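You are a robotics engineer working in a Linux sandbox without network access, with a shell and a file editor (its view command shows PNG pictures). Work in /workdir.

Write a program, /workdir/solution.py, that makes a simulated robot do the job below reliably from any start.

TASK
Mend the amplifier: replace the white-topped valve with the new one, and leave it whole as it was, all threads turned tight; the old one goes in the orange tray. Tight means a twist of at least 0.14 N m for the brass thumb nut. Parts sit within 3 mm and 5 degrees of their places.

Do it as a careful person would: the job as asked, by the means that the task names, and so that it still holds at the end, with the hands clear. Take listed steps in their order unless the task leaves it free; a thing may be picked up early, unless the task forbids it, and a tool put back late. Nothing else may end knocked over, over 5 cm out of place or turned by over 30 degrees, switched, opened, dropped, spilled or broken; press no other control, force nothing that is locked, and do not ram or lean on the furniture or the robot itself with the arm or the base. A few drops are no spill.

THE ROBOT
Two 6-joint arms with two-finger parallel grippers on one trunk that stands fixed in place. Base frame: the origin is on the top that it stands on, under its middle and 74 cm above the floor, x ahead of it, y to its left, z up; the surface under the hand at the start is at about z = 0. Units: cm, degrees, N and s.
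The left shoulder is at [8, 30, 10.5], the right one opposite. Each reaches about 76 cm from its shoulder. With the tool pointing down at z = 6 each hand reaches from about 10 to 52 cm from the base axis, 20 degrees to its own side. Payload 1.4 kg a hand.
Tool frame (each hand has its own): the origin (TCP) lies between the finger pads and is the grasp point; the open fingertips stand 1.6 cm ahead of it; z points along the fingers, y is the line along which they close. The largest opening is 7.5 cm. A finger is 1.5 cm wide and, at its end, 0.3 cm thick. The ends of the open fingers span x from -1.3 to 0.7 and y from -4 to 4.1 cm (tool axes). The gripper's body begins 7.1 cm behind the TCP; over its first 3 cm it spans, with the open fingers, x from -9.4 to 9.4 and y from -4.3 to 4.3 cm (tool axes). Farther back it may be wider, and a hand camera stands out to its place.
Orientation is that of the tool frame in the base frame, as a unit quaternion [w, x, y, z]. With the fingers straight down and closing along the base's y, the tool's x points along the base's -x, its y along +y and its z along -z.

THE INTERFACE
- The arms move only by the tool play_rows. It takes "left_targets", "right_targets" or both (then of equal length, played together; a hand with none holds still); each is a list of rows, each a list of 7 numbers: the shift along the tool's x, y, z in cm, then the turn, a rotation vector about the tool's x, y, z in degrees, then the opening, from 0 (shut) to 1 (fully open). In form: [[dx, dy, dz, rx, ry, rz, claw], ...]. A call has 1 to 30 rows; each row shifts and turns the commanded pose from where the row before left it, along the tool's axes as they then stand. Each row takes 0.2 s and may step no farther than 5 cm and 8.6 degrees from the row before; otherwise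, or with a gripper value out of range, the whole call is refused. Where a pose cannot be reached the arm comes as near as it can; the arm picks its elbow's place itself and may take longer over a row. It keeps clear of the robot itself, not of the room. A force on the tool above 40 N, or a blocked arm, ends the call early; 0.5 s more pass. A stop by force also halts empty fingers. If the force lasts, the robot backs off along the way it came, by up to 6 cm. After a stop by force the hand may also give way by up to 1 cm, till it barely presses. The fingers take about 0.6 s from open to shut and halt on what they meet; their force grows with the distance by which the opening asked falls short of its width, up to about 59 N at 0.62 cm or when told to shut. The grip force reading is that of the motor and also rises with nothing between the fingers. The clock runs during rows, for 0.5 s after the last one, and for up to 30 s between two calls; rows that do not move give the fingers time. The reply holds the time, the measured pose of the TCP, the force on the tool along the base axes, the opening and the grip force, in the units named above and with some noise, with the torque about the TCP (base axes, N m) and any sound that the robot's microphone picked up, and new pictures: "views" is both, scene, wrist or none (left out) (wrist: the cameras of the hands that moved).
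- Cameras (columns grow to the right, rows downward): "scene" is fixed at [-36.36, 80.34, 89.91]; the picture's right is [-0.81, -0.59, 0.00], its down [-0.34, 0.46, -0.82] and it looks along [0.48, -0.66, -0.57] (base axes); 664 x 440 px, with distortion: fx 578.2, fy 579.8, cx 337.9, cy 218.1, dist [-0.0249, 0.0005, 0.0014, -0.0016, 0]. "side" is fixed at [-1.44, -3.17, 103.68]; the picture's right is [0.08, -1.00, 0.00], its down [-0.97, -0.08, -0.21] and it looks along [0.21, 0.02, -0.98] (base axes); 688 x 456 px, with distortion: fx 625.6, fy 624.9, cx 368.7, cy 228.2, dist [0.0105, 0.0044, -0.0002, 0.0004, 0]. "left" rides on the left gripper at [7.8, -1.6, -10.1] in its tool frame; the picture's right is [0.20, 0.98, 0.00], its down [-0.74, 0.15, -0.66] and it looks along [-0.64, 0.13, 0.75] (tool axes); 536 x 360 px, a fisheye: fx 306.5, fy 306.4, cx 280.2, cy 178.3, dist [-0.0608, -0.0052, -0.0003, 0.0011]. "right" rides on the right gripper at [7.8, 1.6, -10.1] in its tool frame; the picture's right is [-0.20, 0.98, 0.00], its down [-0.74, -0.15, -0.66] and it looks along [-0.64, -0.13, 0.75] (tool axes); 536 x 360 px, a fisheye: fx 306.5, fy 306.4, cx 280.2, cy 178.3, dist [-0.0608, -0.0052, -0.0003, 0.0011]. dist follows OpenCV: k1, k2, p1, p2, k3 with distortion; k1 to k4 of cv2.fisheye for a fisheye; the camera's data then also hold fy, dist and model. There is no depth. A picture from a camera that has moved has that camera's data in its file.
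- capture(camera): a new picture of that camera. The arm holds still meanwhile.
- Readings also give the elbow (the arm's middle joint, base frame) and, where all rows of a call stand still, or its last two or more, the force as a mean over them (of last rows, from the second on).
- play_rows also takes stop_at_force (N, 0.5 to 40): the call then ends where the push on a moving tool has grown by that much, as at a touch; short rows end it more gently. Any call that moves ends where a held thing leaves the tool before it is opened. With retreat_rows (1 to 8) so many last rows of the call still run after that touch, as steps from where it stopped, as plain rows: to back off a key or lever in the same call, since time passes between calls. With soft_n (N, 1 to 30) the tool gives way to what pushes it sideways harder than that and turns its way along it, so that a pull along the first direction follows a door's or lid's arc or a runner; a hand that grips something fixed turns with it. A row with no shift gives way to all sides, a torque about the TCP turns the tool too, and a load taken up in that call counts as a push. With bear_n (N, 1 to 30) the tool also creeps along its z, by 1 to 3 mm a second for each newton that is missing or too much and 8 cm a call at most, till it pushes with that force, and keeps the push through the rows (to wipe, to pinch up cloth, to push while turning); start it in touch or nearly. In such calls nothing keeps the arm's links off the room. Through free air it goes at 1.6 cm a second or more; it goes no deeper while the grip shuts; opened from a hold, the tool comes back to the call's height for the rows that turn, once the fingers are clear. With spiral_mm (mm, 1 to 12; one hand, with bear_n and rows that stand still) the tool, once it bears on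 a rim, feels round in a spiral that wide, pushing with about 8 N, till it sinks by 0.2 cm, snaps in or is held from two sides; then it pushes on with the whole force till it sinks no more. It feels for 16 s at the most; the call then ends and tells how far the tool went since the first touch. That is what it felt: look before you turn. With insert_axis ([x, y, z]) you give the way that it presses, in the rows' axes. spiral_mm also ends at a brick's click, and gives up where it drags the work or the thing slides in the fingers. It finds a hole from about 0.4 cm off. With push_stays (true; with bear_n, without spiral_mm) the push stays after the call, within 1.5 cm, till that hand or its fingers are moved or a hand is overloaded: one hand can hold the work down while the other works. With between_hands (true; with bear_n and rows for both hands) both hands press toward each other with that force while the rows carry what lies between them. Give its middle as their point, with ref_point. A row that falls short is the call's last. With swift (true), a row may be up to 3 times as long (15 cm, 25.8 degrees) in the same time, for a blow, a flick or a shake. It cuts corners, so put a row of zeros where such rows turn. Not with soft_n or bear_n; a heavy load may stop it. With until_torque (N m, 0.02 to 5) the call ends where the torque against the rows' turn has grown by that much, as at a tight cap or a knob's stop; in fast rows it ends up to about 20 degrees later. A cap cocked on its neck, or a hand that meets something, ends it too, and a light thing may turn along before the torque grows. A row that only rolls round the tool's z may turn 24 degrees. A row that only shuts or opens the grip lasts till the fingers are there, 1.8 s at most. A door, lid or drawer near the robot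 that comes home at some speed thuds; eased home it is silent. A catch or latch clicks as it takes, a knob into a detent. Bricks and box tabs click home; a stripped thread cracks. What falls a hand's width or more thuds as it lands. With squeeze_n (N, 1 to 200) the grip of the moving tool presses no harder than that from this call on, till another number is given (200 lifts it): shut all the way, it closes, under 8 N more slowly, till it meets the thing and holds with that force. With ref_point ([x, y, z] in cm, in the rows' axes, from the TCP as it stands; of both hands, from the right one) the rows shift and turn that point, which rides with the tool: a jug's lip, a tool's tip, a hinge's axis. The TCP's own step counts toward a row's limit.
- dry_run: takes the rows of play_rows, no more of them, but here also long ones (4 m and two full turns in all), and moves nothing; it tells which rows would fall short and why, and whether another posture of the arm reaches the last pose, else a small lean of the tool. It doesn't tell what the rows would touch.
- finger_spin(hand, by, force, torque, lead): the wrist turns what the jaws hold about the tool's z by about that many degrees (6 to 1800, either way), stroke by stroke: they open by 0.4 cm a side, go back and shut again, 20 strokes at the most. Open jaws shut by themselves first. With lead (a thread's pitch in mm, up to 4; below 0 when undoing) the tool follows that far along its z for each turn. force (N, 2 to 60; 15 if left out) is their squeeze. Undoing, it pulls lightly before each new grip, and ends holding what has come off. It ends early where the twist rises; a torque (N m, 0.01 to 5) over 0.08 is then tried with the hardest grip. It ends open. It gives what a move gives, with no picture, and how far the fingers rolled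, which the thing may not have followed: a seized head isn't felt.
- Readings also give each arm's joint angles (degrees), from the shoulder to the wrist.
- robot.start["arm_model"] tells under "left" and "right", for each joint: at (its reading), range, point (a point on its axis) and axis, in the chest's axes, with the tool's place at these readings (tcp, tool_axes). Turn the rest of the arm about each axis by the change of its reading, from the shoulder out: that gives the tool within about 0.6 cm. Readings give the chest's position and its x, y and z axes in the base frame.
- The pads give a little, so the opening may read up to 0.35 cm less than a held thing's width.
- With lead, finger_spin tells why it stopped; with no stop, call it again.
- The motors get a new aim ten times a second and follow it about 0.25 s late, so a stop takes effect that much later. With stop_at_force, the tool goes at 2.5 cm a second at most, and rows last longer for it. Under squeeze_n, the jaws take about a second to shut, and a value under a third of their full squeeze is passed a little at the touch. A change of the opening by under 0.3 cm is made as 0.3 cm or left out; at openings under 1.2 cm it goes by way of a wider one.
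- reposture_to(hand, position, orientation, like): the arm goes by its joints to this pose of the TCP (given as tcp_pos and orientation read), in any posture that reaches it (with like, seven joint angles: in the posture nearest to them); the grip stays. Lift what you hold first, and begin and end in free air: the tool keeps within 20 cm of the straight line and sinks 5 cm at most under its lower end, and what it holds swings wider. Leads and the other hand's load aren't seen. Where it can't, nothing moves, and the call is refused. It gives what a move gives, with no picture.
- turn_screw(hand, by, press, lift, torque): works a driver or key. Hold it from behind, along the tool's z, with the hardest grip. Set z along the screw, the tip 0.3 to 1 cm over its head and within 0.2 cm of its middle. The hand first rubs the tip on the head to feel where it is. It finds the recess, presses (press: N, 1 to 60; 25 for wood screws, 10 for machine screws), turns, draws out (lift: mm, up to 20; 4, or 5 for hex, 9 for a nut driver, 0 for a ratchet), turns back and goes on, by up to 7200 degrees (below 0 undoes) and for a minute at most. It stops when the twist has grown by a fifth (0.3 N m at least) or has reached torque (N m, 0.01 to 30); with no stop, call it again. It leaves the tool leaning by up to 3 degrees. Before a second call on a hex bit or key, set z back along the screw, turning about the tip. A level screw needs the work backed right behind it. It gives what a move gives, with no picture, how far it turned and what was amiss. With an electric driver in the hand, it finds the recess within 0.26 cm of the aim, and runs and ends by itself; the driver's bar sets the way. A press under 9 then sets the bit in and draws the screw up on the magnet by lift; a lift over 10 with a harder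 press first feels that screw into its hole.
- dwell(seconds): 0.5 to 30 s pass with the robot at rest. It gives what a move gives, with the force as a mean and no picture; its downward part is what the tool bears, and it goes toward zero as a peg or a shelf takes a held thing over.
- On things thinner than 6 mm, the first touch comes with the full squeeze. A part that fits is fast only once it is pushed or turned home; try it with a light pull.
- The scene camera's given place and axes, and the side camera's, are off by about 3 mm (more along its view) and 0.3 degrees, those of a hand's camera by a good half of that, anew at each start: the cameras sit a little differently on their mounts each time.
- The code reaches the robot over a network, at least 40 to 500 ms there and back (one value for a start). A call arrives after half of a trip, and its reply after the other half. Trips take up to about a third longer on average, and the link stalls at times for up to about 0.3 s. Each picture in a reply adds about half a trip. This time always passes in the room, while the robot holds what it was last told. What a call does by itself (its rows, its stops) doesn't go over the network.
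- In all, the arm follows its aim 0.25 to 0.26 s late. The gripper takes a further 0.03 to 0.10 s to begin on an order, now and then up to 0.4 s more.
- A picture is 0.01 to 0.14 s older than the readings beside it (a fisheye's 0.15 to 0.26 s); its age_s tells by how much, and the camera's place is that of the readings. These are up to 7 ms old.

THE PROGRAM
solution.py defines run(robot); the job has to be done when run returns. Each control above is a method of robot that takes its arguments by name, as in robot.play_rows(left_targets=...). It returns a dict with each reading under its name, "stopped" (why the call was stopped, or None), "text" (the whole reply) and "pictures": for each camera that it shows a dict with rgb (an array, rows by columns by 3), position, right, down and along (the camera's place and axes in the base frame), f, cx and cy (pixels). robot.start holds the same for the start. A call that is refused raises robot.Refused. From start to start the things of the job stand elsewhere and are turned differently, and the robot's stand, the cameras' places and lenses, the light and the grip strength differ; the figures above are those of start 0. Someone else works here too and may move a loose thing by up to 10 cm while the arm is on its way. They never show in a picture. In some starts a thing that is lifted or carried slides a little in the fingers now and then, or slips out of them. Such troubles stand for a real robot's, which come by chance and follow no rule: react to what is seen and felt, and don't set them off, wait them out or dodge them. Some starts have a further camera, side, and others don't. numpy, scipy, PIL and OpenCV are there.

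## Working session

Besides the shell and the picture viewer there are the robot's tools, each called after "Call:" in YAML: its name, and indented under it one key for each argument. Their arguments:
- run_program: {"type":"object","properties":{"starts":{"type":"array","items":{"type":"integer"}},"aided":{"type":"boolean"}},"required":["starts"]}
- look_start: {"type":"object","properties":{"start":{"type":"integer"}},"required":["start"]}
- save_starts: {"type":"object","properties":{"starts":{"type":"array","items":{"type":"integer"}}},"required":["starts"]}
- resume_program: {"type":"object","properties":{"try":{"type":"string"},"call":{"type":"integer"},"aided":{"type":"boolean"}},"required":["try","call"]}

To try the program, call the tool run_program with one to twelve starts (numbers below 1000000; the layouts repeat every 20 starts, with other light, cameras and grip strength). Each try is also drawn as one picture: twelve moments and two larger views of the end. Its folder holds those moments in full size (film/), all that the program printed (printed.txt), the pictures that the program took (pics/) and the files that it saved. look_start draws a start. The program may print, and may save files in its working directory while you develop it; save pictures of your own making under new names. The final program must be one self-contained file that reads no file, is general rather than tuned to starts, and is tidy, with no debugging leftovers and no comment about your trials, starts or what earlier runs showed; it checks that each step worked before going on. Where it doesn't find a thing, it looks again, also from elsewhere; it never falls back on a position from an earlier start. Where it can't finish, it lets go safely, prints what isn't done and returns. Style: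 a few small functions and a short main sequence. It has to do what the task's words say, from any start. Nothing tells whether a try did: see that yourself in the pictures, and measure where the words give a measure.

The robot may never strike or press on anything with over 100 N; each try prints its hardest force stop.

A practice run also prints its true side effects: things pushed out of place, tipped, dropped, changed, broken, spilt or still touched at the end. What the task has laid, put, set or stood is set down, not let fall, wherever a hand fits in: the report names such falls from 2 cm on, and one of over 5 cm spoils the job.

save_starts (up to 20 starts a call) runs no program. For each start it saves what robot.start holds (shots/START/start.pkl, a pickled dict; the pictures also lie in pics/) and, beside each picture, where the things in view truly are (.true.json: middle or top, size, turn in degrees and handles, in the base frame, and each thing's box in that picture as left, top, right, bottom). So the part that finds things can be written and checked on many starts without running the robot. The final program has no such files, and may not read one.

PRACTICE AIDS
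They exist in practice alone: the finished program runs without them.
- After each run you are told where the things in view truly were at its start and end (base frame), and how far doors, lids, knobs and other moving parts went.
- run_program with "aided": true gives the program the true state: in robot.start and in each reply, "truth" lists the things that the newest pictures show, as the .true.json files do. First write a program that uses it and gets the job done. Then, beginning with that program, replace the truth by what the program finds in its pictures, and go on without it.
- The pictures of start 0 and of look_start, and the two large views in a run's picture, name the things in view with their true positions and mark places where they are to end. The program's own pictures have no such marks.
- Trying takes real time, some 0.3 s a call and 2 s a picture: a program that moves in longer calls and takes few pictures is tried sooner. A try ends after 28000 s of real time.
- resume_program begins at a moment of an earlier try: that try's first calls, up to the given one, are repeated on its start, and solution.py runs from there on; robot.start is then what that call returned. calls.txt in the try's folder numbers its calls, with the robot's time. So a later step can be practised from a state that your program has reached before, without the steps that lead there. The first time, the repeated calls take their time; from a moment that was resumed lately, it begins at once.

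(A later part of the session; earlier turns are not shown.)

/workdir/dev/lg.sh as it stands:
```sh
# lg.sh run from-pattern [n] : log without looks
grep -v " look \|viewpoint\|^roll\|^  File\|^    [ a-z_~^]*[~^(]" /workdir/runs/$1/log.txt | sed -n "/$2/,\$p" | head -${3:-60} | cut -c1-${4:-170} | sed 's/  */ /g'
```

Call:
run_program:
  starts: [15,19,29,22,27,33,20,31,25,30,23,34]
  aided: true

```text
start 15: the program ran to its end; ended at 1498 s after 794 calls; force stops 0; side effects: none; picture: runs/022_start15/film.png
truly, at the start (base frame, cm): valve amplifier middle [19.6, 1.4, 8.0], turned -76.0 degrees; valve guard middle [16.5, 0.7, 14.1], turned -76.0 degrees; valve middle [15.4, 5.5, 8.8], turned -76.0 degrees; valve middle [21.2, -21.7, 1.5], turned 118.0 degrees; valve middle [17.7, -4.2, 8.8], turned -76.0 degrees; brass thumb nut middle [14.3, 10.1, 15.5], turned -76.0 degrees; brass thumb nut middle [18.8, -8.7, 15.5], turned -76.0 degrees; white-topped valve middle [16.5, 0.7, 8.8], turned -76.0 degrees; orange tray top [35.3, 8.8, 0.4], turned 175.0 degrees; microphone grille middle [32.7, 37.0, 2.4], turned -90.0 degrees; valve holder middle [31.7, -22.0, 1.7], turned 90.0 degrees; blue microphone sleeve middle [32.7, 45.0, 3.3], turned -90.0 degrees; orange rubber damper middle [24.7, 38.0, 0.4], turned -90.0 degrees; yellow foam liner middle [24.7, 45.0, 1.5], turned -90.0 degrees; orange tray middle [35.3, 8.8, 1.4], turned 175.0 degrees; microphone capsule middle [17.7, 38.0, 1.1], turned -90.0 degrees
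truly, at the end (base frame, cm): valve amplifier middle [19.6, 1.4, 8.0], turned -76.0 degrees; valve guard middle [16.5, 0.7, 14.1], turned -77.0 degrees; valve middle [15.4, 5.5, 8.8], turned -76.0 degrees; valve middle [16.5, 0.7, 8.8], turned -77.0 degrees; valve middle [17.7, -4.2, 8.8], turned -76.0 degrees; brass thumb nut middle [14.3, 10.1, 15.5], turned -99.0 degrees; brass thumb nut middle [18.8, -8.7, 15.5], turned 96.0 degrees; white-topped valve middle [36.4, 8.6, 1.9], turned 174.0 degrees; orange tray top [35.3, 8.8, 0.4], turned 175.0 degrees; valve holder middle [31.7, -22.0, 1.7], turned 90.0 degrees; microphone grille middle [32.7, 37.0, 2.4], turned -90.0 degrees; orange tray middle [35.3, 8.8, 1.4], turned 175.0 degrees; valve amplifier volume knob middle [14.2, -8.9, 2.7], turned to 0.0 degrees (shut -135.0, open 135.0); orange rubber damper middle [24.7, 38.0, 0.4], turned -90.0 degrees; blue microphone sleeve middle [32.7, 45.0, 3.3], turned -90.0 degrees; microphone capsule middle [17.7, 38.0, 1.1], turned -90.0 degrees
truly, parts that move: valve amplifier volume knob turns from -135 (shut) to 135 (open) degrees: 0 at the start, 0 to 0 on the way, 0 at the end
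The new valve is in, the guard is on, both nuts are tight and the old valve lies in the tray.

start 19: the program ran to its end; ended at 2177 s after 1126 calls; force stops 0; side effects: none; picture: runs/022_start19/film.png
truly, at the start (base frame, cm): valve amplifier middle [22.3, -7.5, 8.0], turned -129.0 degrees; valve guard middle [19.8, -5.5, 14.1], turned -129.0 degrees; valve middle [22.9, -1.6, 8.8], turned -129.0 degrees; valve middle [40.1, -10.6, 1.5], turned -134.0 degrees; valve middle [16.6, -9.3, 8.8], turned -129.0 degrees; brass thumb nut middle [25.9, 2.1, 15.5], turned -129.0 degrees; brass thumb nut middle [13.7, -13.0, 15.5], turned -129.0 degrees; white-topped valve middle [19.8, -5.5, 8.8], turned -129.0 degrees; orange tray top [37.7, 15.0, 0.4], turned -90.0 degrees; microphone grille middle [37.7, 32.0, 2.4], turned -90.0 degrees; valve holder middle [36.7, -27.0, 1.7], turned 90.0 degrees; blue microphone sleeve middle [37.7, 40.0, 3.3], turned -90.0 degrees; orange rubber damper middle [29.7, 33.0, 0.4], turned -90.0 degrees; yellow foam liner middle [29.7, 40.0, 1.5], turned -90.0 degrees; orange tray middle [37.7, 15.0, 1.4], turned -90.0 degrees; microphone capsule middle [22.7, 33.0, 1.1], turned -90.0 degrees
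truly, at the end (base frame, cm): valve amplifier middle [22.3, -7.5, 8.0], turned -129.0 degrees; valve guard middle [19.7, -5.5, 14.1], turned -130.0 degrees; valve middle [22.9, -1.6, 8.8], turned -129.0 degrees; valve middle [19.8, -5.5, 8.8], turned -129.0 degrees; valve middle [16.6, -9.3, 8.8], turned -129.0 degrees; brass thumb nut middle [25.9, 2.1, 15.5], turned -61.0 degrees; brass thumb nut middle [13.7, -13.0, 15.5], turned 33.0 degrees; white-topped valve middle [41.6, 17.9, 1.9], turned -73.0 degrees; orange tray top [41.2, 17.6, 0.4], turned -92.0 degrees; valve holder middle [36.7, -27.0, 1.7], turned 90.0 degrees; microphone grille middle [37.7, 32.0, 2.4], turned -90.0 degrees; microphone capsule middle [22.7, 33.0, 1.1], turned -90.0 degrees; orange rubber damper middle [29.7, 33.0, 0.4], turned -90.0 degrees; orange tray middle [41.2, 17.6, 1.4], turned -92.0 degrees; blue microphone sleeve middle [37.7, 40.0, 3.3], turned -90.0 degrees; yellow foam liner middle [29.7, 40.0, 1.5], turned -90.0 degrees
truly, parts that move: valve amplifier volume knob turns from -135 (shut) to 135 (open) degrees: 0 at the start, 0 to 0 on the way, 0 at the end
#199 the thumb nut slipped out of the fingers
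#622 the guard slipped out of the fingers
#653 the guard slipped out of the fingers
#709 the thumb nut slipped out of the fingers
The new valve is in, the guard is on, both nuts are tight and the old valve lies in the tray.

start 29: the program ran to its end; ended at 1918 s after 981 calls; force stops 0; side effects: none; picture: runs/022_start29/film.png
truly, at the start (base frame, cm): valve amplifier middle [17.6, 6.2, 8.0], turned -76.0 degrees; valve guard middle [14.5, 5.5, 14.1], turned -76.0 degrees; valve middle [13.2, 10.3, 8.8], turned -76.0 degrees; valve middle [27.0, -11.9, 1.5], turned -112.0 degrees; valve middle [15.7, 0.6, 8.8], turned -76.0 degrees; brass thumb nut middle [12.0, 14.8, 15.5], turned -76.0 degrees; brass thumb nut middle [16.9, -3.9, 15.5], turned -76.0 degrees; white-topped valve middle [14.5, 5.4, 8.8], turned -76.0 degrees; orange tray top [27.7, 25.0, 0.4], turned -90.0 degrees; valve holder middle [26.7, -17.0, 1.7], turned 90.0 degrees; orange tray middle [27.7, 25.0, 1.4], turned -90.0 degrees; microphone grille middle [27.7, 42.0, 2.4], turned -90.0 degrees; blue microphone sleeve middle [27.7, 50.0, 3.3], turned -90.0 degrees; orange rubber damper middle [19.7, 43.0, 0.4], turned -90.0 degrees; amplifier leaflet middle [44.6, -4.3, 13.3], turned -90.0 degrees; yellow foam liner middle [19.7, 50.0, 1.5], turned -90.0 degrees
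truly, at the end (base frame, cm): valve amplifier middle [17.5, 6.2, 8.0], turned -76.0 degrees; valve guard middle [14.4, 5.5, 14.1], turned -76.0 degrees; valve middle [13.2, 10.3, 8.8], turned -76.0 degrees; valve middle [14.4, 5.4, 8.8], turned -76.0 degrees; valve middle [15.7, 0.6, 8.8], turned -76.0 degrees; brass thumb nut middle [12.0, 14.8, 15.5], turned 160.0 degrees; brass thumb nut middle [16.9, -3.9, 15.5], turned -149.0 degrees; white-topped valve middle [27.8, 25.0, 1.9], turned -71.0 degrees; orange tray top [27.7, 25.0, 0.4], turned -90.0 degrees; orange tray middle [27.7, 25.0, 1.4], turned -90.0 degrees; valve holder middle [26.7, -17.0, 1.7], turned 90.0 degrees; amplifier leaflet middle [44.6, -4.3, 13.3], turned -90.0 degrees; microphone grille middle [27.7, 42.0, 2.4], turned -90.0 degrees; orange rubber damper middle [19.7, 43.0, 0.4], turned -90.0 degrees; blue microphone sleeve middle [27.7, 50.0, 3.3], turned -90.0 degrees; valve amplifier volume knob middle [12.2, -4.2, 2.7], turned to -0.0 degrees (shut -135.0, open 135.0)
truly, parts that move: valve amplifier volume knob turns from -135 (shut) to 135 (open) degrees: 0 at the start, 0 to 0 on the way, -0 at the end
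#421 the new valve is not where it was
The new valve is in, the guard is on, both nuts are tight and the old valve lies in the tray.

start 22: the program ran to its end; ended at 2214 s after 1489 calls; force stops 0; side effects: none; picture: runs/022_start22/film.png
truly, at the start (base frame, cm): valve amplifier middle [17.2, -5.6, 8.0], turned -83.0 degrees; valve guard middle [14.1, -6.0, 14.1], turned -83.0 degrees; valve middle [13.4, -1.1, 8.8], turned -83.0 degrees; valve middle [36.3, -20.0, 1.5], turned -23.0 degrees; valve middle [14.7, -11.0, 8.8], turned -83.0 degrees; brass thumb nut middle [12.9, 3.6, 15.5], turned -83.0 degrees; brass thumb nut middle [15.2, -15.7, 15.5], turned -83.0 degrees; white-topped valve middle [14.1, -6.0, 8.8], turned -83.0 degrees; orange tray top [30.6, 15.8, 0.4], turned -148.0 degrees; microphone grille middle [32.7, 42.0, 2.4], turned -90.0 degrees; valve holder middle [31.7, -17.0, 1.7], turned 90.0 degrees; orange tray middle [30.6, 15.8, 1.4], turned -148.0 degrees; orange rubber damper middle [24.7, 43.0, 0.4], turned -90.0 degrees; blue microphone sleeve middle [32.7, 50.0, 3.3], turned -90.0 degrees; yellow foam liner middle [24.7, 50.0, 1.5], turned -90.0 degrees; amplifier leaflet middle [53.0, -3.8, 13.3], turned -90.0 degrees
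truly, at the end (base frame, cm): valve amplifier middle [17.2, -5.7, 8.0], turned -83.0 degrees; valve guard middle [14.0, -6.0, 14.1], turned -83.0 degrees; valve middle [13.4, -1.1, 8.8], turned -83.0 degrees; valve middle [14.0, -6.0, 8.8], turned -83.0 degrees; valve middle [14.6, -11.0, 8.8], turned -83.0 degrees; brass thumb nut middle [12.9, 3.6, 15.5], turned -29.0 degrees; brass thumb nut middle [15.2, -15.7, 15.5], turned -68.0 degrees; white-topped valve middle [30.9, 17.3, 1.9], turned -171.0 degrees; orange tray top [30.6, 15.8, 0.4], turned -148.0 degrees; valve holder middle [31.7, -17.0, 1.7], turned 90.0 degrees; orange tray middle [30.6, 15.8, 1.4], turned -148.0 degrees; microphone grille middle [32.7, 42.0, 2.4], turned -90.0 degrees; valve amplifier volume knob middle [10.6, -15.3, 2.7], turned to 0.0 degrees (shut -135.0, open 135.0); amplifier leaflet middle [53.0, -3.8, 13.3], turned -90.0 degrees; orange rubber damper middle [24.7, 43.0, 0.4], turned -90.0 degrees; microphone capsule middle [17.7, 43.0, 1.1], turned -90.0 degrees
truly, parts that move: valve amplifier volume knob turns from -135 (shut) to 135 (open) degrees: 0 at the start, 0 to 0 on the way, 0 at the end
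#740 the new valve is not where it was
The new valve is in, the guard is on, both nuts are tight and the old valve lies in the tray.

start 27: the program ran to its end; ended at 1270 s after 735 calls; force stops 0; side effects: none; picture: runs/022_start27/film.png
truly, at the start (base frame, cm): valve amplifier middle [26.0, -4.0, 8.0], turned -102.0 degrees; valve guard middle [22.9, -3.4, 14.1], turned -102.0 degrees; valve middle [23.9, 1.5, 8.8], turned -102.0 degrees; valve middle [41.7, -9.7, 1.5], turned -157.0 degrees; valve middle [21.9, -8.3, 8.8], turned -102.0 degrees; brass thumb nut middle [24.8, 6.1, 15.5], turned -102.0 degrees; brass thumb nut middle [20.9, -12.9, 15.5], turned -102.0 degrees; white-topped valve middle [22.9, -3.4, 8.8], turned -102.0 degrees; orange tray top [42.7, 10.0, 0.4], turned -90.0 degrees; microphone grille middle [42.7, 27.0, 2.4], turned -90.0 degrees; blue microphone sleeve middle [42.7, 35.0, 3.3], turned -90.0 degrees; valve holder middle [41.7, -32.0, 1.7], turned 90.0 degrees; orange rubber damper middle [34.7, 28.0, 0.4], turned -90.0 degrees; yellow foam liner middle [34.7, 35.0, 1.5], turned -90.0 degrees; microphone capsule middle [27.7, 28.0, 1.1], turned -90.0 degrees; stand stem middle [27.7, 35.0, 2.4], turned -90.0 degrees
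truly, at the end (base frame, cm): valve amplifier middle [26.0, -4.0, 8.0], turned -102.0 degrees; valve guard middle [22.8, -3.4, 14.1], turned -102.0 degrees; valve middle [23.9, 1.5, 8.8], turned -102.0 degrees; valve middle [22.9, -3.4, 8.8], turned -102.0 degrees; valve middle [21.9, -8.3, 8.8], turned -102.0 degrees; brass thumb nut middle [24.8, 6.1, 15.5], turned -66.0 degrees; brass thumb nut middle [20.9, -12.9, 15.5], turned -45.0 degrees; white-topped valve middle [42.7, 11.1, 1.9], turned -108.0 degrees; orange tray top [42.7, 10.0, 0.4], turned -90.0 degrees; microphone capsule middle [27.7, 28.0, 1.1], turned -90.0 degrees; microphone grille middle [42.7, 27.0, 2.4], turned -90.0 degrees; orange rubber damper middle [34.7, 28.0, 0.4], turned -90.0 degrees; yellow foam liner middle [34.7, 35.0, 1.5], turned -90.0 degrees; stand stem middle [27.7, 35.0, 2.4], turned -90.0 degrees; blue microphone sleeve middle [42.7, 35.0, 3.3], turned -90.0 degrees; valve holder middle [41.7, -32.0, 1.7], turned 90.0 degrees
truly, parts that move: valve amplifier volume knob turns from -135 (shut) to 135 (open) degrees: 0 at the start, 0 to 0 on the way, -0 at the end
#322 the new valve is not where it was
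The new valve is in, the guard is on, both nuts are tight and the old valve lies in the tray.

start 33: the program ran to its end; ended at 1465 s after 798 calls; force stops 0; side effects: none; picture: runs/022_start33/film.png
truly, at the start (base frame, cm): valve amplifier middle [31.5, -3.6, 8.0], turned -79.0 degrees; valve guard middle [28.3, -4.2, 14.1], turned -79.0 degrees; valve middle [27.4, 0.7, 8.8], turned -79.0 degrees; valve middle [46.7, -7.9, 1.5], turned 26.0 degrees; valve middle [29.3, -9.1, 8.8], turned -79.0 degrees; brass thumb nut middle [26.5, 5.3, 15.5], turned -79.0 degrees; brass thumb nut middle [30.2, -13.7, 15.5], turned -79.0 degrees; white-topped valve middle [28.3, -4.2, 8.8], turned -79.0 degrees; orange tray top [42.7, 20.0, 0.4], turned -90.0 degrees; microphone grille middle [42.7, 37.0, 2.4], turned -90.0 degrees; valve holder middle [41.7, -22.0, 1.7], turned 90.0 degrees; orange tray middle [42.7, 20.0, 1.4], turned -90.0 degrees; orange rubber damper middle [34.7, 38.0, 0.4], turned -90.0 degrees; blue microphone sleeve middle [42.7, 45.0, 3.3], turned -90.0 degrees; microphone capsule middle [27.7, 38.0, 1.1], turned -90.0 degrees; yellow foam liner middle [34.7, 45.0, 1.5], turned -90.0 degrees
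truly, at the end (base frame, cm): valve amplifier middle [31.5, -3.6, 8.0], turned -79.0 degrees; valve guard middle [28.3, -4.2, 14.1], turned -79.0 degrees; valve middle [27.4, 0.7, 8.8], turned -79.0 degrees; valve middle [28.3, -4.2, 8.8], turned -79.0 degrees; valve middle [29.3, -9.1, 8.8], turned -79.0 degrees; brass thumb nut middle [26.5, 5.3, 15.5], turned -131.0 degrees; brass thumb nut middle [30.2, -13.7, 15.5], turned 62.0 degrees; white-topped valve middle [43.4, 20.6, 1.9], turned -88.0 degrees; orange tray top [42.8, 20.1, 0.4], turned -90.0 degrees; valve amplifier volume knob middle [25.6, -13.7, 2.7], turned to -0.0 degrees (shut -135.0, open 135.0); valve holder middle [41.7, -22.0, 1.7], turned 90.0 degrees; orange tray middle [42.8, 20.1, 1.4], turned -90.0 degrees; microphone capsule middle [27.7, 38.0, 1.1], turned -90.0 degrees; microphone grille middle [42.7, 37.0, 2.4], turned -90.0 degrees; orange rubber damper middle [34.7, 38.0, 0.4], turned -90.0 degrees; yellow foam liner middle [34.7, 45.0, 1.5], turned -90.0 degrees
truly, parts that move: valve amplifier volume knob turns from -135 (shut) to 135 (open) degrees: 0 at the start, 0 to 0 on the way, -0 at the end
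The new valve is in, the guard is on, both nuts are tight and the old valve lies in the tray.

start 20: the program ran to its end; ended at 1371 s after 493 calls; force stops 0; side effects: none; picture: runs/022_start20/film.png
truly, at the start (base frame, cm): valve amplifier middle [23.2, -0.9, 8.0], turned -94.0 degrees; valve guard middle [20.0, -0.7, 14.1], turned -94.0 degrees; valve middle [20.4, 4.3, 8.8], turned -94.0 degrees; valve middle [19.4, -23.1, 1.5], turned -98.0 degrees; valve middle [19.6, -5.7, 8.8], turned -94.0 degrees; brass thumb nut middle [20.7, 9.0, 15.5], turned -94.0 degrees; brass thumb nut middle [19.2, -10.3, 15.5], turned -94.0 degrees; white-topped valve middle [20.0, -0.7, 8.8], turned -94.0 degrees; orange tray top [32.7, 20.0, 0.4], turned -90.0 degrees; microphone grille middle [32.7, 37.0, 2.4], turned -90.0 degrees; valve holder middle [31.7, -22.0, 1.7], turned 90.0 degrees; orange tray middle [32.7, 20.0, 1.4], turned -90.0 degrees; blue microphone sleeve middle [32.7, 45.0, 3.3], turned -90.0 degrees; orange rubber damper middle [24.7, 38.0, 0.4], turned -90.0 degrees; yellow foam liner middle [24.7, 45.0, 1.5], turned -90.0 degrees; microphone capsule middle [17.7, 38.0, 1.1], turned -90.0 degrees
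truly, at the end (base frame, cm): valve amplifier middle [23.2, -0.9, 8.0], turned -94.0 degrees; valve guard middle [20.0, -0.7, 14.1], turned -94.0 degrees; valve middle [20.4, 4.3, 8.8], turned -94.0 degrees; valve middle [19.4, -23.1, 1.5], turned -98.0 degrees; valve middle [19.6, -5.7, 8.8], turned -94.0 degrees; brass thumb nut middle [20.9, 7.0, 15.9], turned -179.0 degrees; brass thumb nut middle [19.2, -10.3, 15.5], turned -94.0 degrees; white-topped valve middle [20.0, -0.7, 8.8], turned -94.0 degrees; orange tray top [32.7, 20.0, 0.4], turned -90.0 degrees; orange tray middle [32.7, 20.0, 1.4], turned -90.0 degrees; valve holder middle [31.7, -22.0, 1.7], turned 90.0 degrees; microphone grille middle [32.7, 37.0, 2.4], turned -90.0 degrees; orange rubber damper middle [24.7, 38.0, 0.4], turned -90.0 degrees; blue microphone sleeve middle [32.7, 45.0, 3.3], turned -90.0 degrees; microphone capsule middle [17.7, 38.0, 1.1], turned -90.0 degrees; valve amplifier volume knob middle [14.8, -9.1, 2.7], turned to 0.0 degrees (shut -135.0, open 135.0)
truly, parts that move: valve amplifier volume knob turns from -135 (shut) to 135 (open) degrees: 0 at the start, 0 to 0 on the way, 0 at the end
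test drop thumb_nut at call 140
#143 the thumb nut slipped out of the fingers
#214 the thumb nut is nowhere to be seen
#284 the thumb nut is nowhere to be seen
#353 the thumb nut is nowhere to be seen
#420 the thumb nut is nowhere to be seen
#489 the thumb nut is nowhere to be seen
The amplifier is not mended; stopped at take off: the thumb nut is nowhere to be seen.

start 31: the program ran to its end; ended at 1732 s after 915 calls; force stops 0; side effects: none; picture: runs/022_start31/film.png
truly, at the start (base frame, cm): valve amplifier middle [26.6, 5.9, 8.0], turned -142.0 degrees; valve guard middle [24.6, 8.4, 14.1], turned -142.0 degrees; valve middle [28.5, 11.5, 8.8], turned -142.0 degrees; valve middle [27.5, -16.4, 1.5], turned -156.0 degrees; valve middle [20.6, 5.3, 8.8], turned -142.0 degrees; brass thumb nut middle [32.2, 14.4, 15.5], turned -142.0 degrees; brass thumb nut middle [16.9, 2.4, 15.5], turned -142.0 degrees; white-topped valve middle [24.6, 8.4, 8.8], turned -142.0 degrees; orange tray top [37.7, 30.0, 0.4], turned -90.0 degrees; orange tray middle [37.7, 30.0, 1.4], turned -90.0 degrees; microphone grille middle [37.7, 47.0, 2.4], turned -90.0 degrees; valve holder middle [36.7, -12.0, 1.7], turned 90.0 degrees; orange rubber damper middle [29.7, 48.0, 0.4], turned -90.0 degrees; blue microphone sleeve middle [37.7, 55.0, 3.3], turned -90.0 degrees; microphone capsule middle [22.7, 48.0, 1.1], turned -90.0 degrees; yellow foam liner middle [29.7, 55.0, 1.5], turned -90.0 degrees
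truly, at the end (base frame, cm): valve amplifier middle [26.5, 5.9, 8.0], turned -142.0 degrees; valve guard middle [24.6, 8.5, 14.1], turned -142.0 degrees; valve middle [28.5, 11.5, 8.8], turned -142.0 degrees; valve middle [24.6, 8.4, 8.8], turned -142.0 degrees; valve middle [20.6, 5.3, 8.8], turned -142.0 degrees; brass thumb nut middle [32.2, 14.4, 15.5], turned 118.0 degrees; brass thumb nut middle [16.9, 2.4, 15.5], turned -38.0 degrees; white-topped valve middle [38.8, 29.9, 1.9], turned -71.0 degrees; orange tray top [37.7, 30.0, 0.4], turned -90.0 degrees; orange tray middle [37.7, 30.0, 1.4], turned -90.0 degrees; valve holder middle [36.7, -12.0, 1.7], turned 90.0 degrees; valve amplifier volume knob middle [14.8, 6.6, 2.7], turned to -0.0 degrees (shut -135.0, open 135.0); microphone grille middle [37.7, 47.0, 2.4], turned -90.0 degrees; orange rubber damper middle [29.7, 48.0, 0.4], turned -90.0 degrees; amplifier leaflet middle [56.0, -0.1, 13.3], turned -87.0 degrees; green circuit board middle [24.0, -52.0, 2.9], turned -90.0 degrees
truly, parts that move: valve amplifier volume knob turns from -135 (shut) to 135 (open) degrees: 0 at the start, 0 to 0 on the way, -0 at the end
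test drop thumb_nut at call 145
#148 the thumb nut slipped out of the fingers
#772 the thumb nut is not where it was
The new valve is in, the guard is on, both nuts are tight and the old valve lies in the tray.

start 25: the program ran to its end; ended at 1668 s after 903 calls; force stops 0; side effects: none; picture: runs/022_start25/film.png
truly, at the start (base frame, cm): valve amplifier middle [26.0, -6.0, 8.0], turned -84.0 degrees; valve guard middle [22.8, -6.3, 14.1], turned -84.0 degrees; valve middle [22.3, -1.3, 8.8], turned -84.0 degrees; valve middle [41.1, -15.7, 1.5], turned -179.0 degrees; valve middle [23.3, -11.3, 8.8], turned -84.0 degrees; brass thumb nut middle [21.9, 3.4, 15.5], turned -84.0 degrees; brass thumb nut middle [23.8, -15.9, 15.5], turned -84.0 degrees; white-topped valve middle [22.8, -6.3, 8.8], turned -84.0 degrees; orange tray top [42.7, 10.0, 0.4], turned -90.0 degrees; microphone grille middle [42.7, 27.0, 2.4], turned -90.0 degrees; blue microphone sleeve middle [42.7, 35.0, 3.3], turned -90.0 degrees; valve holder middle [41.7, -32.0, 1.7], turned 90.0 degrees; yellow foam liner middle [34.7, 35.0, 1.5], turned -90.0 degrees; orange rubber damper middle [34.7, 28.0, 0.4], turned -90.0 degrees; microphone capsule middle [27.7, 28.0, 1.1], turned -90.0 degrees; stand stem middle [27.7, 35.0, 2.4], turned -90.0 degrees
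truly, at the end (base frame, cm): valve amplifier middle [26.0, -6.0, 8.0], turned -84.0 degrees; valve guard middle [22.8, -6.2, 14.1], turned -85.0 degrees; valve middle [22.3, -1.3, 8.8], turned -84.0 degrees; valve middle [22.8, -6.3, 8.8], turned -85.0 degrees; valve middle [23.3, -11.2, 8.8], turned -84.0 degrees; brass thumb nut middle [21.9, 3.4, 15.5], turned -26.0 degrees; brass thumb nut middle [23.8, -15.9, 15.5], turned -14.0 degrees; white-topped valve middle [42.6, 10.8, 1.9], turned -89.0 degrees; orange tray top [42.7, 10.0, 0.4], turned -90.0 degrees; valve amplifier volume knob middle [19.2, -15.5, 2.7], turned to 0.0 degrees (shut -135.0, open 135.0); microphone capsule middle [27.7, 28.0, 1.1], turned -90.0 degrees; microphone grille middle [42.7, 27.0, 2.4], turned -90.0 degrees; orange rubber damper middle [34.7, 28.0, 0.4], turned -90.0 degrees; yellow foam liner middle [34.7, 35.0, 1.5], turned -90.0 degrees; stand stem middle [27.7, 35.0, 2.4], turned -90.0 degrees; valve holder middle [41.7, -32.0, 1.7], turned 90.0 degrees
truly, parts that move: valve amplifier volume knob turns from -135 (shut) to 135 (open) degrees: 0 at the start, 0 to 0 on the way, 0 at the end
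#489 the guard does not go in
test drop thumb_nut at call 740
#743 the thumb nut slipped out of the fingers
The new valve is in, the guard is on, both nuts are tight and the old valve lies in the tray.

start 30: the program ran to its end; ended at 1532 s after 793 calls; force stops 0; side effects: none; picture: runs/022_start30/film.png
truly, at the start (base frame, cm): valve amplifier middle [16.5, 2.9, 8.0], turned -95.0 degrees; valve guard middle [13.3, 3.2, 14.1], turned -95.0 degrees; valve middle [13.7, 8.2, 8.8], turned -95.0 degrees; valve middle [31.4, -2.6, 1.5], turned -69.0 degrees; valve middle [12.8, -1.8, 8.8], turned -95.0 degrees; brass thumb nut middle [14.1, 12.9, 15.5], turned -95.0 degrees; brass thumb nut middle [12.4, -6.4, 15.5], turned -95.0 degrees; white-topped valve middle [13.3, 3.2, 8.8], turned -95.0 degrees; orange tray top [27.7, 25.0, 0.4], turned -90.0 degrees; orange tray middle [27.7, 25.0, 1.4], turned -90.0 degrees; microphone grille middle [27.7, 42.0, 2.4], turned -90.0 degrees; orange rubber damper middle [19.7, 43.0, 0.4], turned -90.0 degrees; valve holder middle [26.7, -17.0, 1.7], turned 90.0 degrees; blue microphone sleeve middle [27.7, 50.0, 3.3], turned -90.0 degrees; microphone capsule middle [12.7, 43.0, 1.1], turned -90.0 degrees; yellow foam liner middle [19.7, 50.0, 1.5], turned -90.0 degrees
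truly, at the end (base frame, cm): valve amplifier middle [16.5, 2.9, 8.0], turned -95.0 degrees; valve guard middle [13.3, 3.3, 14.1], turned -95.0 degrees; valve middle [13.7, 8.2, 8.8], turned -95.0 degrees; valve middle [13.3, 3.2, 8.8], turned -95.0 degrees; valve middle [12.8, -1.8, 8.8], turned -95.0 degrees; brass thumb nut middle [14.1, 12.9, 15.5], turned -13.0 degrees; brass thumb nut middle [12.4, -6.4, 15.5], turned 55.0 degrees; white-topped valve middle [28.8, 25.7, 1.9], turned -68.0 degrees; orange tray top [27.7, 25.0, 0.4], turned -90.0 degrees; orange tray middle [27.7, 25.0, 1.4], turned -90.0 degrees; valve holder middle [26.7, -17.0, 1.7], turned 90.0 degrees; microphone grille middle [27.7, 42.0, 2.4], turned -90.0 degrees; amplifier leaflet middle [47.6, 4.0, 13.3], turned -90.0 degrees; orange rubber damper middle [19.7, 43.0, 0.4], turned -90.0 degrees; blue microphone sleeve middle [27.7, 50.0, 3.3], turned -90.0 degrees; microphone capsule middle [12.7, 43.0, 1.1], turned -90.0 degrees
truly, parts that move: valve amplifier volume knob turns from -135 (shut) to 135 (open) degrees: 0 at the start, 0 to 0 on the way, -0 at the end
#323 the new valve is not where it was
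test drop guard at call 458
#461 the guard slipped out of the fingers
The new valve is in, the guard is on, both nuts are tight and the old valve lies in the tray.

start 23: the program ran to its end; ended at 1843 s after 964 calls; force stops 0; side effects: none; picture: runs/022_start23/film.png
truly, at the start (base frame, cm): valve amplifier middle [16.2, 5.1, 8.0], turned -80.0 degrees; valve guard middle [13.1, 4.5, 14.1], turned -80.0 degrees; valve middle [12.2, 9.4, 8.8], turned -80.0 degrees; valve middle [23.8, -12.4, 1.5], turned -99.0 degrees; valve middle [14.0, -0.4, 8.8], turned -80.0 degrees; brass thumb nut middle [11.3, 14.0, 15.5], turned -80.0 degrees; brass thumb nut middle [14.8, -5.1, 15.5], turned -80.0 degrees; white-topped valve middle [13.1, 4.5, 8.8], turned -80.0 degrees; orange tray top [32.7, 20.0, 0.4], turned -90.0 degrees; microphone grille middle [32.7, 37.0, 2.4], turned -90.0 degrees; valve holder middle [31.7, -22.0, 1.7], turned 90.0 degrees; orange tray middle [32.7, 20.0, 1.4], turned -90.0 degrees; blue microphone sleeve middle [32.7, 45.0, 3.3], turned -90.0 degrees; orange rubber damper middle [24.7, 38.0, 0.4], turned -90.0 degrees; yellow foam liner middle [24.7, 45.0, 1.5], turned -90.0 degrees; microphone capsule middle [17.7, 38.0, 1.1], turned -90.0 degrees
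truly, at the end (base frame, cm): valve amplifier middle [16.2, 5.1, 8.0], turned -80.0 degrees; valve guard middle [13.0, 4.5, 14.1], turned -80.0 degrees; valve middle [12.2, 9.4, 8.8], turned -80.0 degrees; valve middle [13.1, 4.5, 8.8], turned -80.0 degrees; valve middle [14.0, -0.4, 8.8], turned -80.0 degrees; brass thumb nut middle [11.3, 14.0, 15.5], turned -114.0 degrees; brass thumb nut middle [14.8, -5.1, 15.5], turned -85.0 degrees; white-topped valve middle [32.9, 19.9, 1.9], turned -177.0 degrees; orange tray top [32.7, 20.0, 0.4], turned -90.0 degrees; valve holder middle [31.7, -22.0, 1.7], turned 90.0 degrees; orange tray middle [32.7, 20.0, 1.4], turned -90.0 degrees; microphone grille middle [32.7, 37.0, 2.4], turned -90.0 degrees; orange rubber damper middle [24.7, 38.0, 0.4], turned -90.0 degrees; blue microphone sleeve middle [32.7, 45.0, 3.3], turned -90.0 degrees; microphone capsule middle [17.7, 38.0, 1.1], turned -90.0 degrees; amplifier leaflet middle [51.5, -2.0, 13.3], turned -90.0 degrees
truly, parts that move: valve amplifier volume knob turns from -135 (shut) to 135 (open) degrees: 0 at the start, 0 to 0 on the way, -0 at the end
test drop guard at call 481
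#484 the guard slipped out of the fingers
The new valve is in, the guard is on, both nuts are tight and the old valve lies in the tray.

start 34: the program ran to its end; ended at 1452 s after 790 calls; force stops 0; side effects: none; picture: runs/022_start34/film.png
truly, at the start (base frame, cm): valve amplifier middle [22.8, 5.2, 8.0], turned -95.0 degrees; valve guard middle [19.6, 5.5, 14.1], turned -95.0 degrees; valve middle [20.1, 10.5, 8.8], turned -95.0 degrees; valve middle [34.7, -11.1, 1.5], turned -150.0 degrees; valve middle [19.1, 0.6, 8.8], turned -95.0 degrees; brass thumb nut middle [20.5, 15.2, 15.5], turned -95.0 degrees; brass thumb nut middle [18.7, -4.1, 15.5], turned -95.0 degrees; white-topped valve middle [19.6, 5.5, 8.8], turned -95.0 degrees; orange tray top [25.5, 23.1, 0.4], turned 93.0 degrees; microphone grille middle [32.7, 42.0, 2.4], turned -90.0 degrees; valve holder middle [31.7, -17.0, 1.7], turned 90.0 degrees; orange tray middle [25.5, 23.1, 1.4], turned 93.0 degrees; orange rubber damper middle [24.7, 43.0, 0.4], turned -90.0 degrees; blue microphone sleeve middle [32.7, 50.0, 3.3], turned -90.0 degrees; yellow foam liner middle [24.7, 50.0, 1.5], turned -90.0 degrees; microphone capsule middle [17.7, 43.0, 1.1], turned -90.0 degrees
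truly, at the end (base frame, cm): valve amplifier middle [23.0, 5.3, 8.0], turned -96.0 degrees; valve guard middle [19.8, 5.7, 14.1], turned -97.0 degrees; valve middle [20.3, 10.6, 8.8], turned -96.0 degrees; valve middle [21.8, -7.7, 1.5], turned -101.0 degrees; valve middle [19.8, 5.6, 8.8], turned -96.0 degrees; brass thumb nut middle [20.9, 15.3, 15.5], turned 44.0 degrees; brass thumb nut middle [18.7, -4.0, 15.5], turned 147.0 degrees; white-topped valve middle [25.2, 20.6, 1.9], turned 96.0 degrees; orange tray top [25.5, 22.8, 0.4], turned 93.0 degrees; valve holder middle [31.7, -17.0, 1.7], turned 90.0 degrees; orange tray middle [25.5, 22.8, 1.4], turned 93.0 degrees; microphone grille middle [32.7, 42.0, 2.4], turned -90.0 degrees; amplifier leaflet middle [51.5, -0.3, 13.3], turned -92.0 degrees; orange rubber damper middle [24.7, 43.0, 0.4], turned -90.0 degrees; valve amplifier volume knob middle [14.3, -2.6, 2.7], turned to 0.0 degrees (shut -135.0, open 135.0); microphone capsule middle [17.7, 43.0, 1.1], turned -90.0 degrees
truly, parts that move: valve amplifier volume knob turns from -135 (shut) to 135 (open) degrees: 0 at the start, 0 to 0 on the way, 0 at the end
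test drop new_valve at call 372
#375 the new valve slipped out of the fingers
The new valve is in, the guard is on, both nuts are tight and the old valve lies in the tray.
```

```bash
cd /workdir
cd dev; bash lg.sh 022_start34 'MISHAP\|=====\|recognise\|DROP\|direct\|handover' 60 170
```

```text
===== look_round 0 t 10.6 call 4
candidates amplifier [(0.52, 23.0, 5.5, 260), (0.44, 23.5, 4.5, 90), (0.43, 31.5, 4.0, 80), (0.4, 19.0, 1.0, 300)]
recognise amplifier [0.52] [19.4 4.92 -0. ] lean 0
candidates valve holder [(0.72, 31.5, -17.5, 0), (0.31, 29.5, 24.0, 0), (0.31, 28.5, 21.0, 0), (0.29, 21.0, 24.0, 0)]
recognise valve holder [0.66] [ 31.49 -17.42 -0. ] lean 0
candidates new valve [(0.39, 34.5, -11.5, 300), (0.31, 33.5, -16.0, 40), (0.29, 46.5, 46.0, 10)]
recognise new valve [0.66 0.39] [32.2 -7.09 1.47] lean 90
candidates tray [(0.7, 25.5, 23.0, 270), (0.69, 25.0, 23.0, 90), (0.36, 21.5, 41.0, 100), (0.36, 23.5, 44.5, 320)]
recognise tray [0.54 0.16 0.03] [24.97 22.79 -0. ] lean 0
===== take_off 0 t 124.6 call 49
stroke left 21 h 0.00 t 141.5
stroke left 21 h 0.03 t 154.0
stroke left 20 h 0.10 t 166.4
stroke left 21 h 0.12 t 178.6
stroke left 21 h 0.17 t 190.9
stroke left 20 h 0.21 t 202.4
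stroke left 19 h 0.24 t 214.2
stroke left 19 h 0.29 t 225.7
stroke left 19 h 0.34 t 236.9
stroke left 19 h 0.39 t 249.7
stroke left 18 h 0.44 t 261.3
stroke left 19 h 0.48 t 272.6
stroke left 19 h 0.49 t 283.9
stroke left 19 h 0.53 t 295.6
stroke left 19 h 0.59 t 306.1
stroke left 19 h 0.60 t 317.3
stroke left 19 h 0.62 t 327.7
direct thumb nut 12.62 left [-0.21 -0.4 1.81] tilt 13 [28.51 34.1 0.01] lean 0
recognise thumb nut [0.94] [28.77 34.11 0.01] lean 0
===== take_off 0 t 351.8 call 183
stroke right 32 h 0.02 t 372.5
stroke right 32 h 0.08 t 389.0
stroke right 32 h 0.15 t 406.1
stroke right 32 h 0.22 t 422.2
stroke right 32 h 0.29 t 439.1
stroke right 32 h 0.35 t 454.7
stroke right 32 h 0.44 t 470.9
stroke right 32 h 0.50 t 486.7
stroke right 32 h 0.55 t 502.6
stroke right 32 h 0.58 t 518.5
stroke right 32 h 0.63 t 532.9
direct thumb nut 12.84 right [0.52 0.01 1.75] tilt 13 [ 18.74 -14.97 0.01] lean 0
recognise thumb nut [0.97] [ 18.81 -15.05 0.01] lean 0
===== take_off 0 t 553.1 call 284
direct guard 9.45 right [0.45 0. 0.36] tilt 15 [ 28.39 -26.15 1.4 ] lean 0
direct guard 11.20 right [0.51 0.01 0.26] tilt 15 [ 31.07 -30. 1.4 ] lean 0
recognise guard [0.97] [ 31.03 -30.03 1.4 ] lean 0
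===== pick_out_old_valve 0 t 586.8 call 305
tops [np.float32(1.3285961), np.float32(1.6820209), np.float32(1.3153968)]
===== put_in_tray 0 t 594.5 call 309
direct valve -4.09 left [ 0.07 -0.26 8.28] tilt 4 [30.16 23.09 1.13] lean 56
pull 0.8 [-0.01 0.11 0.06] [ 0.14 0.32 -0.17] [-2.8 4.2 -9.3]
pull 1.2 [0.01 0.02 0.11] [ 0.43 0.99 -0.11] [ -4. 6.2 -12.5]
pull 1.6 [ 0.03 -0. 0.36] [0.35 1.05 0.05] [ -2.9 5.5 -14.1]
 #323 play_rows 616.9 ['heard: pop']
pull 2.0 [ 0.05 -0.14 1.44] [0.2 0.87 0.06] [ 0.3 -0.1 -3.9]
direct valve -3.42 left [ 0.05 -0.26 8.14] tilt 4 [30.16 23.09 1.04] lean 56
white area 8.25
===== plug_in 0 t 657.1 call 335
direct new valve -inf left [ 0.26 -0.26 8.25] tilt 10 [19.37 5.22 4. ] lean 0
```

```bash
cd /workdir/dev; cat lg.sh moved.py; cat ../src/f_colour.py
```

```text
# lg.sh run from-pattern [n] : log without looks
grep -v " look \|viewpoint\|^roll\|^  File\|^    [ a-z_~^]*[~^(]" /workdir/runs/$1/log.txt | sed -n "/$2/,\$p" | head -${3:-60} | cut -c1-${4:-170} | sed 's/  */ /g'
"""moved.py run [min cm]: when things moved, by the logged truth"""
import sys,glob,pickle,numpy as np
d=glob.glob(f'/workdir/runs/{sys.argv[1]}')[0]; thr=float(sys.argv[2]) if len(sys.argv)>2 else .25
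only=sys.argv[3:] 
from lib import entries
L=entries(sys.argv[1]); last={}; t=0
for e in L:
    r=e.get('reply') or e.get('start') or {}; t=r.get('time',t)
    by={}
    for x in r.get('truth',[]):
        if 'centre' in x: by.setdefault(x['name'],[]).append(x)
    for name,xs in by.items():
        if only and not any(o in name for o in only): continue
        if not only and name in('valve','brass thumb nut','valve guard','white-topped valve') or 'knob' in name: continue
        for x in xs:
            old=last.setdefault(name,[]); c=np.array(x['centre'])
            k=min(range(len(old)),key=lambda k:np.linalg.norm(old[k][0]-c),default=None)
            if k is None or np.linalg.norm(old[k][0]-c)>thr:
                if k is not None and e['n']: print('#%d t%.0f'%(e['n'],t),name,c,x.get('yaw'),x.get('tilt'),'| nearest',old[k][0],'seen at #%d'%old[k][1])
                old.append([c,e['n']])
            else: old[k][1]=e['n']
# ---------------------------------------------------------------- colours on the table

CELL, TALLEST = 0.5, 28
GRID = np.stack(np.meshgrid(np.arange(-15, 70, CELL), np.arange(-65, 65, CELL), [0], indexing="ij"), -1)[:, :, 0]
WORKSPACE = (abs(GRID[..., 0] - 33) < 27) & (abs(GRID[..., 1]) < 48) & (norm(abs(GRID) - [3, 30, 0]) > 10)
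TABLE = tones(COLOURS["table"])


def colour_cast(view):
    """How far the most common colour of the table's top is from the supposed one."""
    seen, inside = view.probe(view.tones, GRID)
    seen, cast = seen[inside & (abs(GRID[..., 0] - 20) < 25) & (abs(GRID[..., 1]) < 48)] - TABLE, np.zeros(3)
    for width in (0.12, 0.08, 0.05, 0.04, 0.03, 0.03):
        cast = np.average(seen, 0, np.exp(-0.5 * (norm((seen - cast) * [0.4, 1, 1]) / width) ** 2) + 1e-12)
    return cast.astype(np.float32)


def likeness(seen, colour):
    tone = tones(COLOURS[colour])
    off = norm((seen - tone) * [0.4 if colour in ("table", "metal") else 1, 1, 1])
    return np.exp(-0.5 * (off / (0.05 + 0.3 * norm(tone - TABLE))) ** 2)


def bare_table(view):
    off = cv2.GaussianBlur(view.tones, (0, 0), 1) - TABLE
    alike = (norm(off[..., 1:]) < 0.042) & (abs(off[..., 0] + 0.04) < 0.17)
    patches, _ = ndimage.label(ndimage.binary_opening(alike, iterations=2))
    return np.float32((patches > 0) & (np.bincount(patches.ravel()) > 1200)[patches])


def carve(heights, view):
    """Lower the heights, one for each square cm, to where the view sees the bare table past them."""
    levels = np.arange(TALLEST)[:, None, None]
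    bare, inside = view.probe(ndimage.minimum_filter(bare_table(view), 5), GRID[::2, ::2] + levels[..., None] * UP)
    return np.where(inside & (bare > 0.9), np.minimum(levels, heights), heights).min(0)


def depth_image(view, things):
    uv = np.mgrid[2:view.size[1]:4, 2:view.size[0]:4][::-1].transpose(1, 2, 0)
    depth = first_hits(view, things, uv.reshape(-1, 2))[1].reshape(uv.shape[:2])
    return cv2.resize(np.float32(depth), view.size, interpolation=cv2.INTER_NEAREST)


def top_view(thing):
    """For each colour the points at which it shows from above, when the thing lies on the table."""
    rest, eye = thing.rests[0], UP * 500
    corners = apply(rest, thing.corners())
    low, high = corners.min(0) - 1.2, corners.max(0) + 1.2
    step = norm(high - low) / 45
    ground = np.array([(x, y, 0) for x in np.arange(low[0], high[0], step) for y in np.arange(low[1], high[1], step)])
    rays = unit(ground - eye)
    depths = np.array([solid.depth(apply(inv(rest), eye), rays @ rest[:3, :3]) for solid in thing.solids] + [norm(ground - eye)])
    colours = np.array([solid.colour for solid in thing.solids] + ["table"])[depths.argmin(0)]
    points = eye + rays * depths.min(0)[:, None]
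    return {colour: points[colours == colour] for colour in sorted(set(colours) - {"glass", "hole", "bore", "ivory"})}


def candidates(views, thing):
    """The places on the table (poses) where the views best show the colours of the thing."""
    images = [np.dstack([view.tones, view.depth, bare_table(view)]) for view in views]

    @functools.cache
    def layer(z):
        seen, inside = map(np.array, zip(*[view.probe(image, GRID + UP * z) for view, image in zip(views, images)]))
        clear = inside & (seen[..., 3] > [norm(GRID + UP * z - view.eye[:3, 3]) - 1 for view in views])
        return seen[..., :3], clear, (seen[..., 4] * inside).max(0)

    def evidence(colour, z):
        seen, clear, bare = layer(z)
        alike = clear * likeness(seen, colour)
        return np.maximum(bare, alike.max(0)) if colour == "table" else (1 - bare) * alike.sum(0) / (clear.sum(0) + 0.4)

    yaws, parts, edges = np.arange(0, 1 if thing.round else 360, 10), top_view(thing), (np.arange(-31, 31) + 0.5) * CELL
    score = np.float32([WORKSPACE] * len(yaws))
    for colour, points in parts.items():
        share, levels = np.zeros_like(score), np.round(points[:, 2] / 0.7) * 0.7
        for z in np.unique(levels):
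            image = np.float32(evidence(colour, z))
            for k, yaw in enumerate(yaws):
                kernel = np.histogram2d(*apply(turned(yaw), points[levels == z])[:, :2].T, edges)[0]
                share[k] += cv2.filter2D(image, -1, kernel / len(points), borderType=cv2.BORDER_CONSTANT)
        score *= (0.05 + np.abs(share)) ** (1 / len(parts))
    peaks = np.argwhere((score > 0.28) & (score == ndimage.maximum_filter(score, (11, 11, 11), mode="wrap")))
    peaks = peaks[np.argsort(-score[tuple(peaks.T)])[:4]]
    P("candidates", thing.name, [(round(float(score[k, i, j]), 2), *GRID[i, j, :2].tolist(), int(yaws[k])) for k, i, j in peaks])  # DEV
    return [pose(GRID[i, j]) @ turned(yaws[k]) for k, i, j in peaks]


def bore_score(view, nut):
    """How nearly (0 to 1) the darkest spot on a nut lies at the nearer end of its bore."""
    C = inv(view.camera.pose()) @ nut.pose()
    end = NUT_HEIGHT * (inv(C)[2, 3] > 0)
    brightness = sample(view.tones, view.pixels(apply(C, lathe([(0, end), (0.3, end), (0.7, NUT_HEIGHT / 2)]))))[:, 0]
    return max(0, np.median(brightness) - brightness[0]) / (np.median(brightness) - brightness.min() + 0.01)


def roll_score(view, valve, scene):
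    """How much the pins and the mark of a valve look as they do in the view."""
    uv = view.pixels(apply(inv(view.camera.pose()) @ valve.pose(), rod(1.6, 0, 3.4)))
    uv = np.stack(np.meshgrid(*np.linspace(uv.min(0), uv.max(0), 60).T), -1).reshape(-1, 2).clip(0, view.size - 1)
    brightness, _, yellowness = sample(view.tones, uv).T
    colours = np.array([solid.colour if solid else "table" for solid in first_hits(view, scene, uv)[0]])
    pins = (yellowness[colours == "brass"] - 0.5) * 3
    mark = (brightness[colours == "ivory"] - np.average(brightness, weights=(colours == "brown") + 1e-6) - 0.17) * 3
    return pins.clip(-1, 1).sum() + mark.clip(-0.5, 0.5).sum()
```

```bash
cd /workdir/dev; bash lg.sh 022_start34 'plug_in 0' 75 190 | grep -v "^pull\|misfit"; python3 moved.py 022_start34 0.6 valve | grep -v guard | head -30
```

```text
===== plug_in 0 t 657.1 call 335
direct new valve -inf left [ 0.26 -0.26 8.25] tilt 10 [19.37 5.22 4. ] lean 0
handover -4.174337738300823 ('right', 'tilt 75 cam 1.0', array([32.44, -3.1 , 16.52]), array([-0.7 , 0.51, 0.51]), 'tilt 10 yaw -0')
direct new valve -inf left [-0.03 0.78 3.5 ] tilt 75 [19.37 5.22 4. ] lean 0
handover -2.6492123992592025 ('right', 'tilt 75 cam 1.0', array([ 29.69, -13.62, 9.76]), array([-0.22, 0.32, 0.92]), 'tilt 16 yaw -0')
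direct new valve -1.37 left [0.65 0.02 8.14] tilt 16 [19.37 5.22 4. ] lean 0
TEST DROP 372
MISHAP the new valve slipped out of the fingers [('plug_in', 1717), ('lower_onto', 1518), ('carry', 1830), ('jaws', 795), ('call', 980), ('check_hold', 616)]
===== plug_in 1 t 740.6 call 375
candidates amplifier [(0.55, 23.0, 4.5, 260), (0.43, 31.0, 4.5, 90), (0.4, 20.5, 12.0, 310), (0.39, 18.5, 5.0, 290)]
recognise amplifier [0.71] [19.68 5.15 -0. ] lean 0
candidates new valve [(0.38, 21.5, -7.5, 170), (0.28, 20.5, -10.5, 70), (0.28, 8.5, 21.5, 90)]
recognise new valve [ 0.63 0.39 0.27 -0.6 0.52 -0.63 0.56 0.54 0.15 0.24 0.26 0.43 0.4 0.34] [26.51 -8.64 1.47] lean 90
recognise new valve [0.41 0.32 0.21 0.39 0.34 0.23 0.35 0.26 0.18 0.22 0.19 0.18 0.27 0.3 ] [26.45 -8.63 1.47] lean 90
recognise new valve [ 0.1 0.08 0.14 0.1 0.16 0.15 0.02 0.05 0.06 0.02 0.03 0.06 -0.05 0.19] [23.28 -2.32 3.2 ] lean 83
recognise new valve [0.08 0.21 0.12 0.15 0.17 0.3 0.03 0.24 0.07 0.04 0.01 0.01 0.26 0.23] [ 6.67 18.54 0.93] lean 91
recognise new valve [0.66 0.57 0.54 0.53 0.47 0.5 0.21 0.53 0.29 0.56 0.39 0.47 0.35 0.46] [18.99 0.38 4. ] lean 0
recognise new valve [0.38 0.51 0.6 0.54 0.33 0.57 0.26 0.59 0.49 0.48 0.54 0.5 0.65 0.61] [20.21 10.16 4.14] lean 0
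recognise new valve [0.37 0.56 0.4 0.24 0.4 0.48 0.36 0.39 0.27 0.36 0.32 0.38 0.28 0.34] [19.07 0.34 4.6 ] lean 0
direct new valve -9.95 left [0.47 0. 8.21] tilt 16 [19.57 5.25 4. ] lean 0
direct new valve -1.29 left [0.42 0.06 8.44] tilt 15 [19.57 5.25 4. ] lean 0
 #419 play_rows 861.4 ['heard: pop']
 lowered new valve 0 1.08
 #448 play_rows 892.6 ['heard: snap']
===== put_guard_on 0 t 900.5 call 455
direct guard -2.14 right [0.45 0. 0.36] tilt 15 [19.61 5.28 14.8 ] lean 0
direct guard -0.35 right [0.54 0.01 0.28] tilt 15 [19.61 5.28 14.8 ] lean 0
 lowered guard 0 0.31
===== put_nut_on 0 t 944.8 call 491
direct thumb nut -2.30 left [-0.31 0.18 1.91] tilt 9 [20.68 14.95 15.4 ] lean 0
direct thumb nut -0.87 left [-0.32 0.17 1.88] tilt 9 [20.68 14.95 15.4 ] lean 0
 lowered thumb nut 0 -0.1
stroke left 19 h 0.62 t 998.2
stroke left 19 h 0.58 t 1010.4
stroke left 19 h 0.55 t 1022.5
stroke left 19 h 0.52 t 1034.7
stroke left 19 h 0.48 t 1046.4
stroke left 19 h 0.42 t 1058.3
stroke left 18 h 0.39 t 1070.1
stroke left 18 h 0.36 t 1082.2
stroke left 19 h 0.30 t 1093.9
stroke left 19 h 0.25 t 1106.9
stroke left 19 h 0.20 t 1118.2
stroke left 20 h 0.18 t 1130.1
 twists [ 0.02 0. -0.04 0.03]
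stroke left 20 h 0.14 t 1148.5
 twists [-0. 0.01 0.02 -0.05]
stroke left 21 h 0.08 t 1167.2
 twists [-0.03 0.01 -0.05 -0.01]
stroke left 21 h 0.04 t 1184.5
 twists [-0.01 -0.02 0.02 -0. ]
stroke left 21 h 0.01 t 1202.8
 twists [0.13 0.23 0.2 0.22]
stroke left 21 h 0.04 t 1213.0
===== put_nut_on 0 t 1216.8 call 659
#323 t617 white-topped valve [19.5  5.4 10.2] -95.0 1 | nearest [19.6  5.5  8.8] seen at #322
#324 t619 white-topped valve [19.6  5.4 12. ] -95.0 1 | nearest [19.5  5.4 10.2] seen at #323
#326 t631 white-topped valve [26.4 23.2  7.2] -131.0 56 | nearest [19.6  5.5  8.8] seen at #322
#329 t634 white-topped valve [26.7 23.2  4.2] -131.0 56 | nearest [26.4 23.2  7.2] seen at #328
#331 t636 white-topped valve [26.5 22.9  3.7] -130.0 56 | nearest [26.7 23.2  4.2] seen at #330
#332 t638 white-topped valve [25.2 20.6  1.9] 96.0 91 | nearest [26.5 22.9  3.7] seen at #331
#355 t704 valve [ 34.7 -11.1   4.7] -148.0 91 | nearest [ 34.7 -11.1   1.5] seen at #354
#357 t713 valve [ 28.3 -11.3  13.9] -87.0 29 | nearest [ 34.7 -11.1   4.7] seen at #356
#358 t714 valve [ 28.9 -11.6  14. ] -89.0 24 | nearest [ 28.3 -11.3  13.9] seen at #357
#374 t738 valve [21.8 -7.7  1.5] -99.0 91 | nearest [19.1  0.6  8.8] seen at #373
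#419 t861 valve [20.1  5.8 12.5] -98.0 1 | nearest [20.1 10.5  8.8] seen at #419
#421 t864 valve [20.   5.7 10.7] -97.0 0 | nearest [20.1  5.8 12.5] seen at #420
#438 t881 valve [19.8  5.7  9.8] -96.0 1 | nearest [20.   5.7 10.7] seen at #437
#446 t890 valve [19.8  5.6  9.2] -96.0 0 | nearest [19.8  5.7  9.8] seen at #445
```

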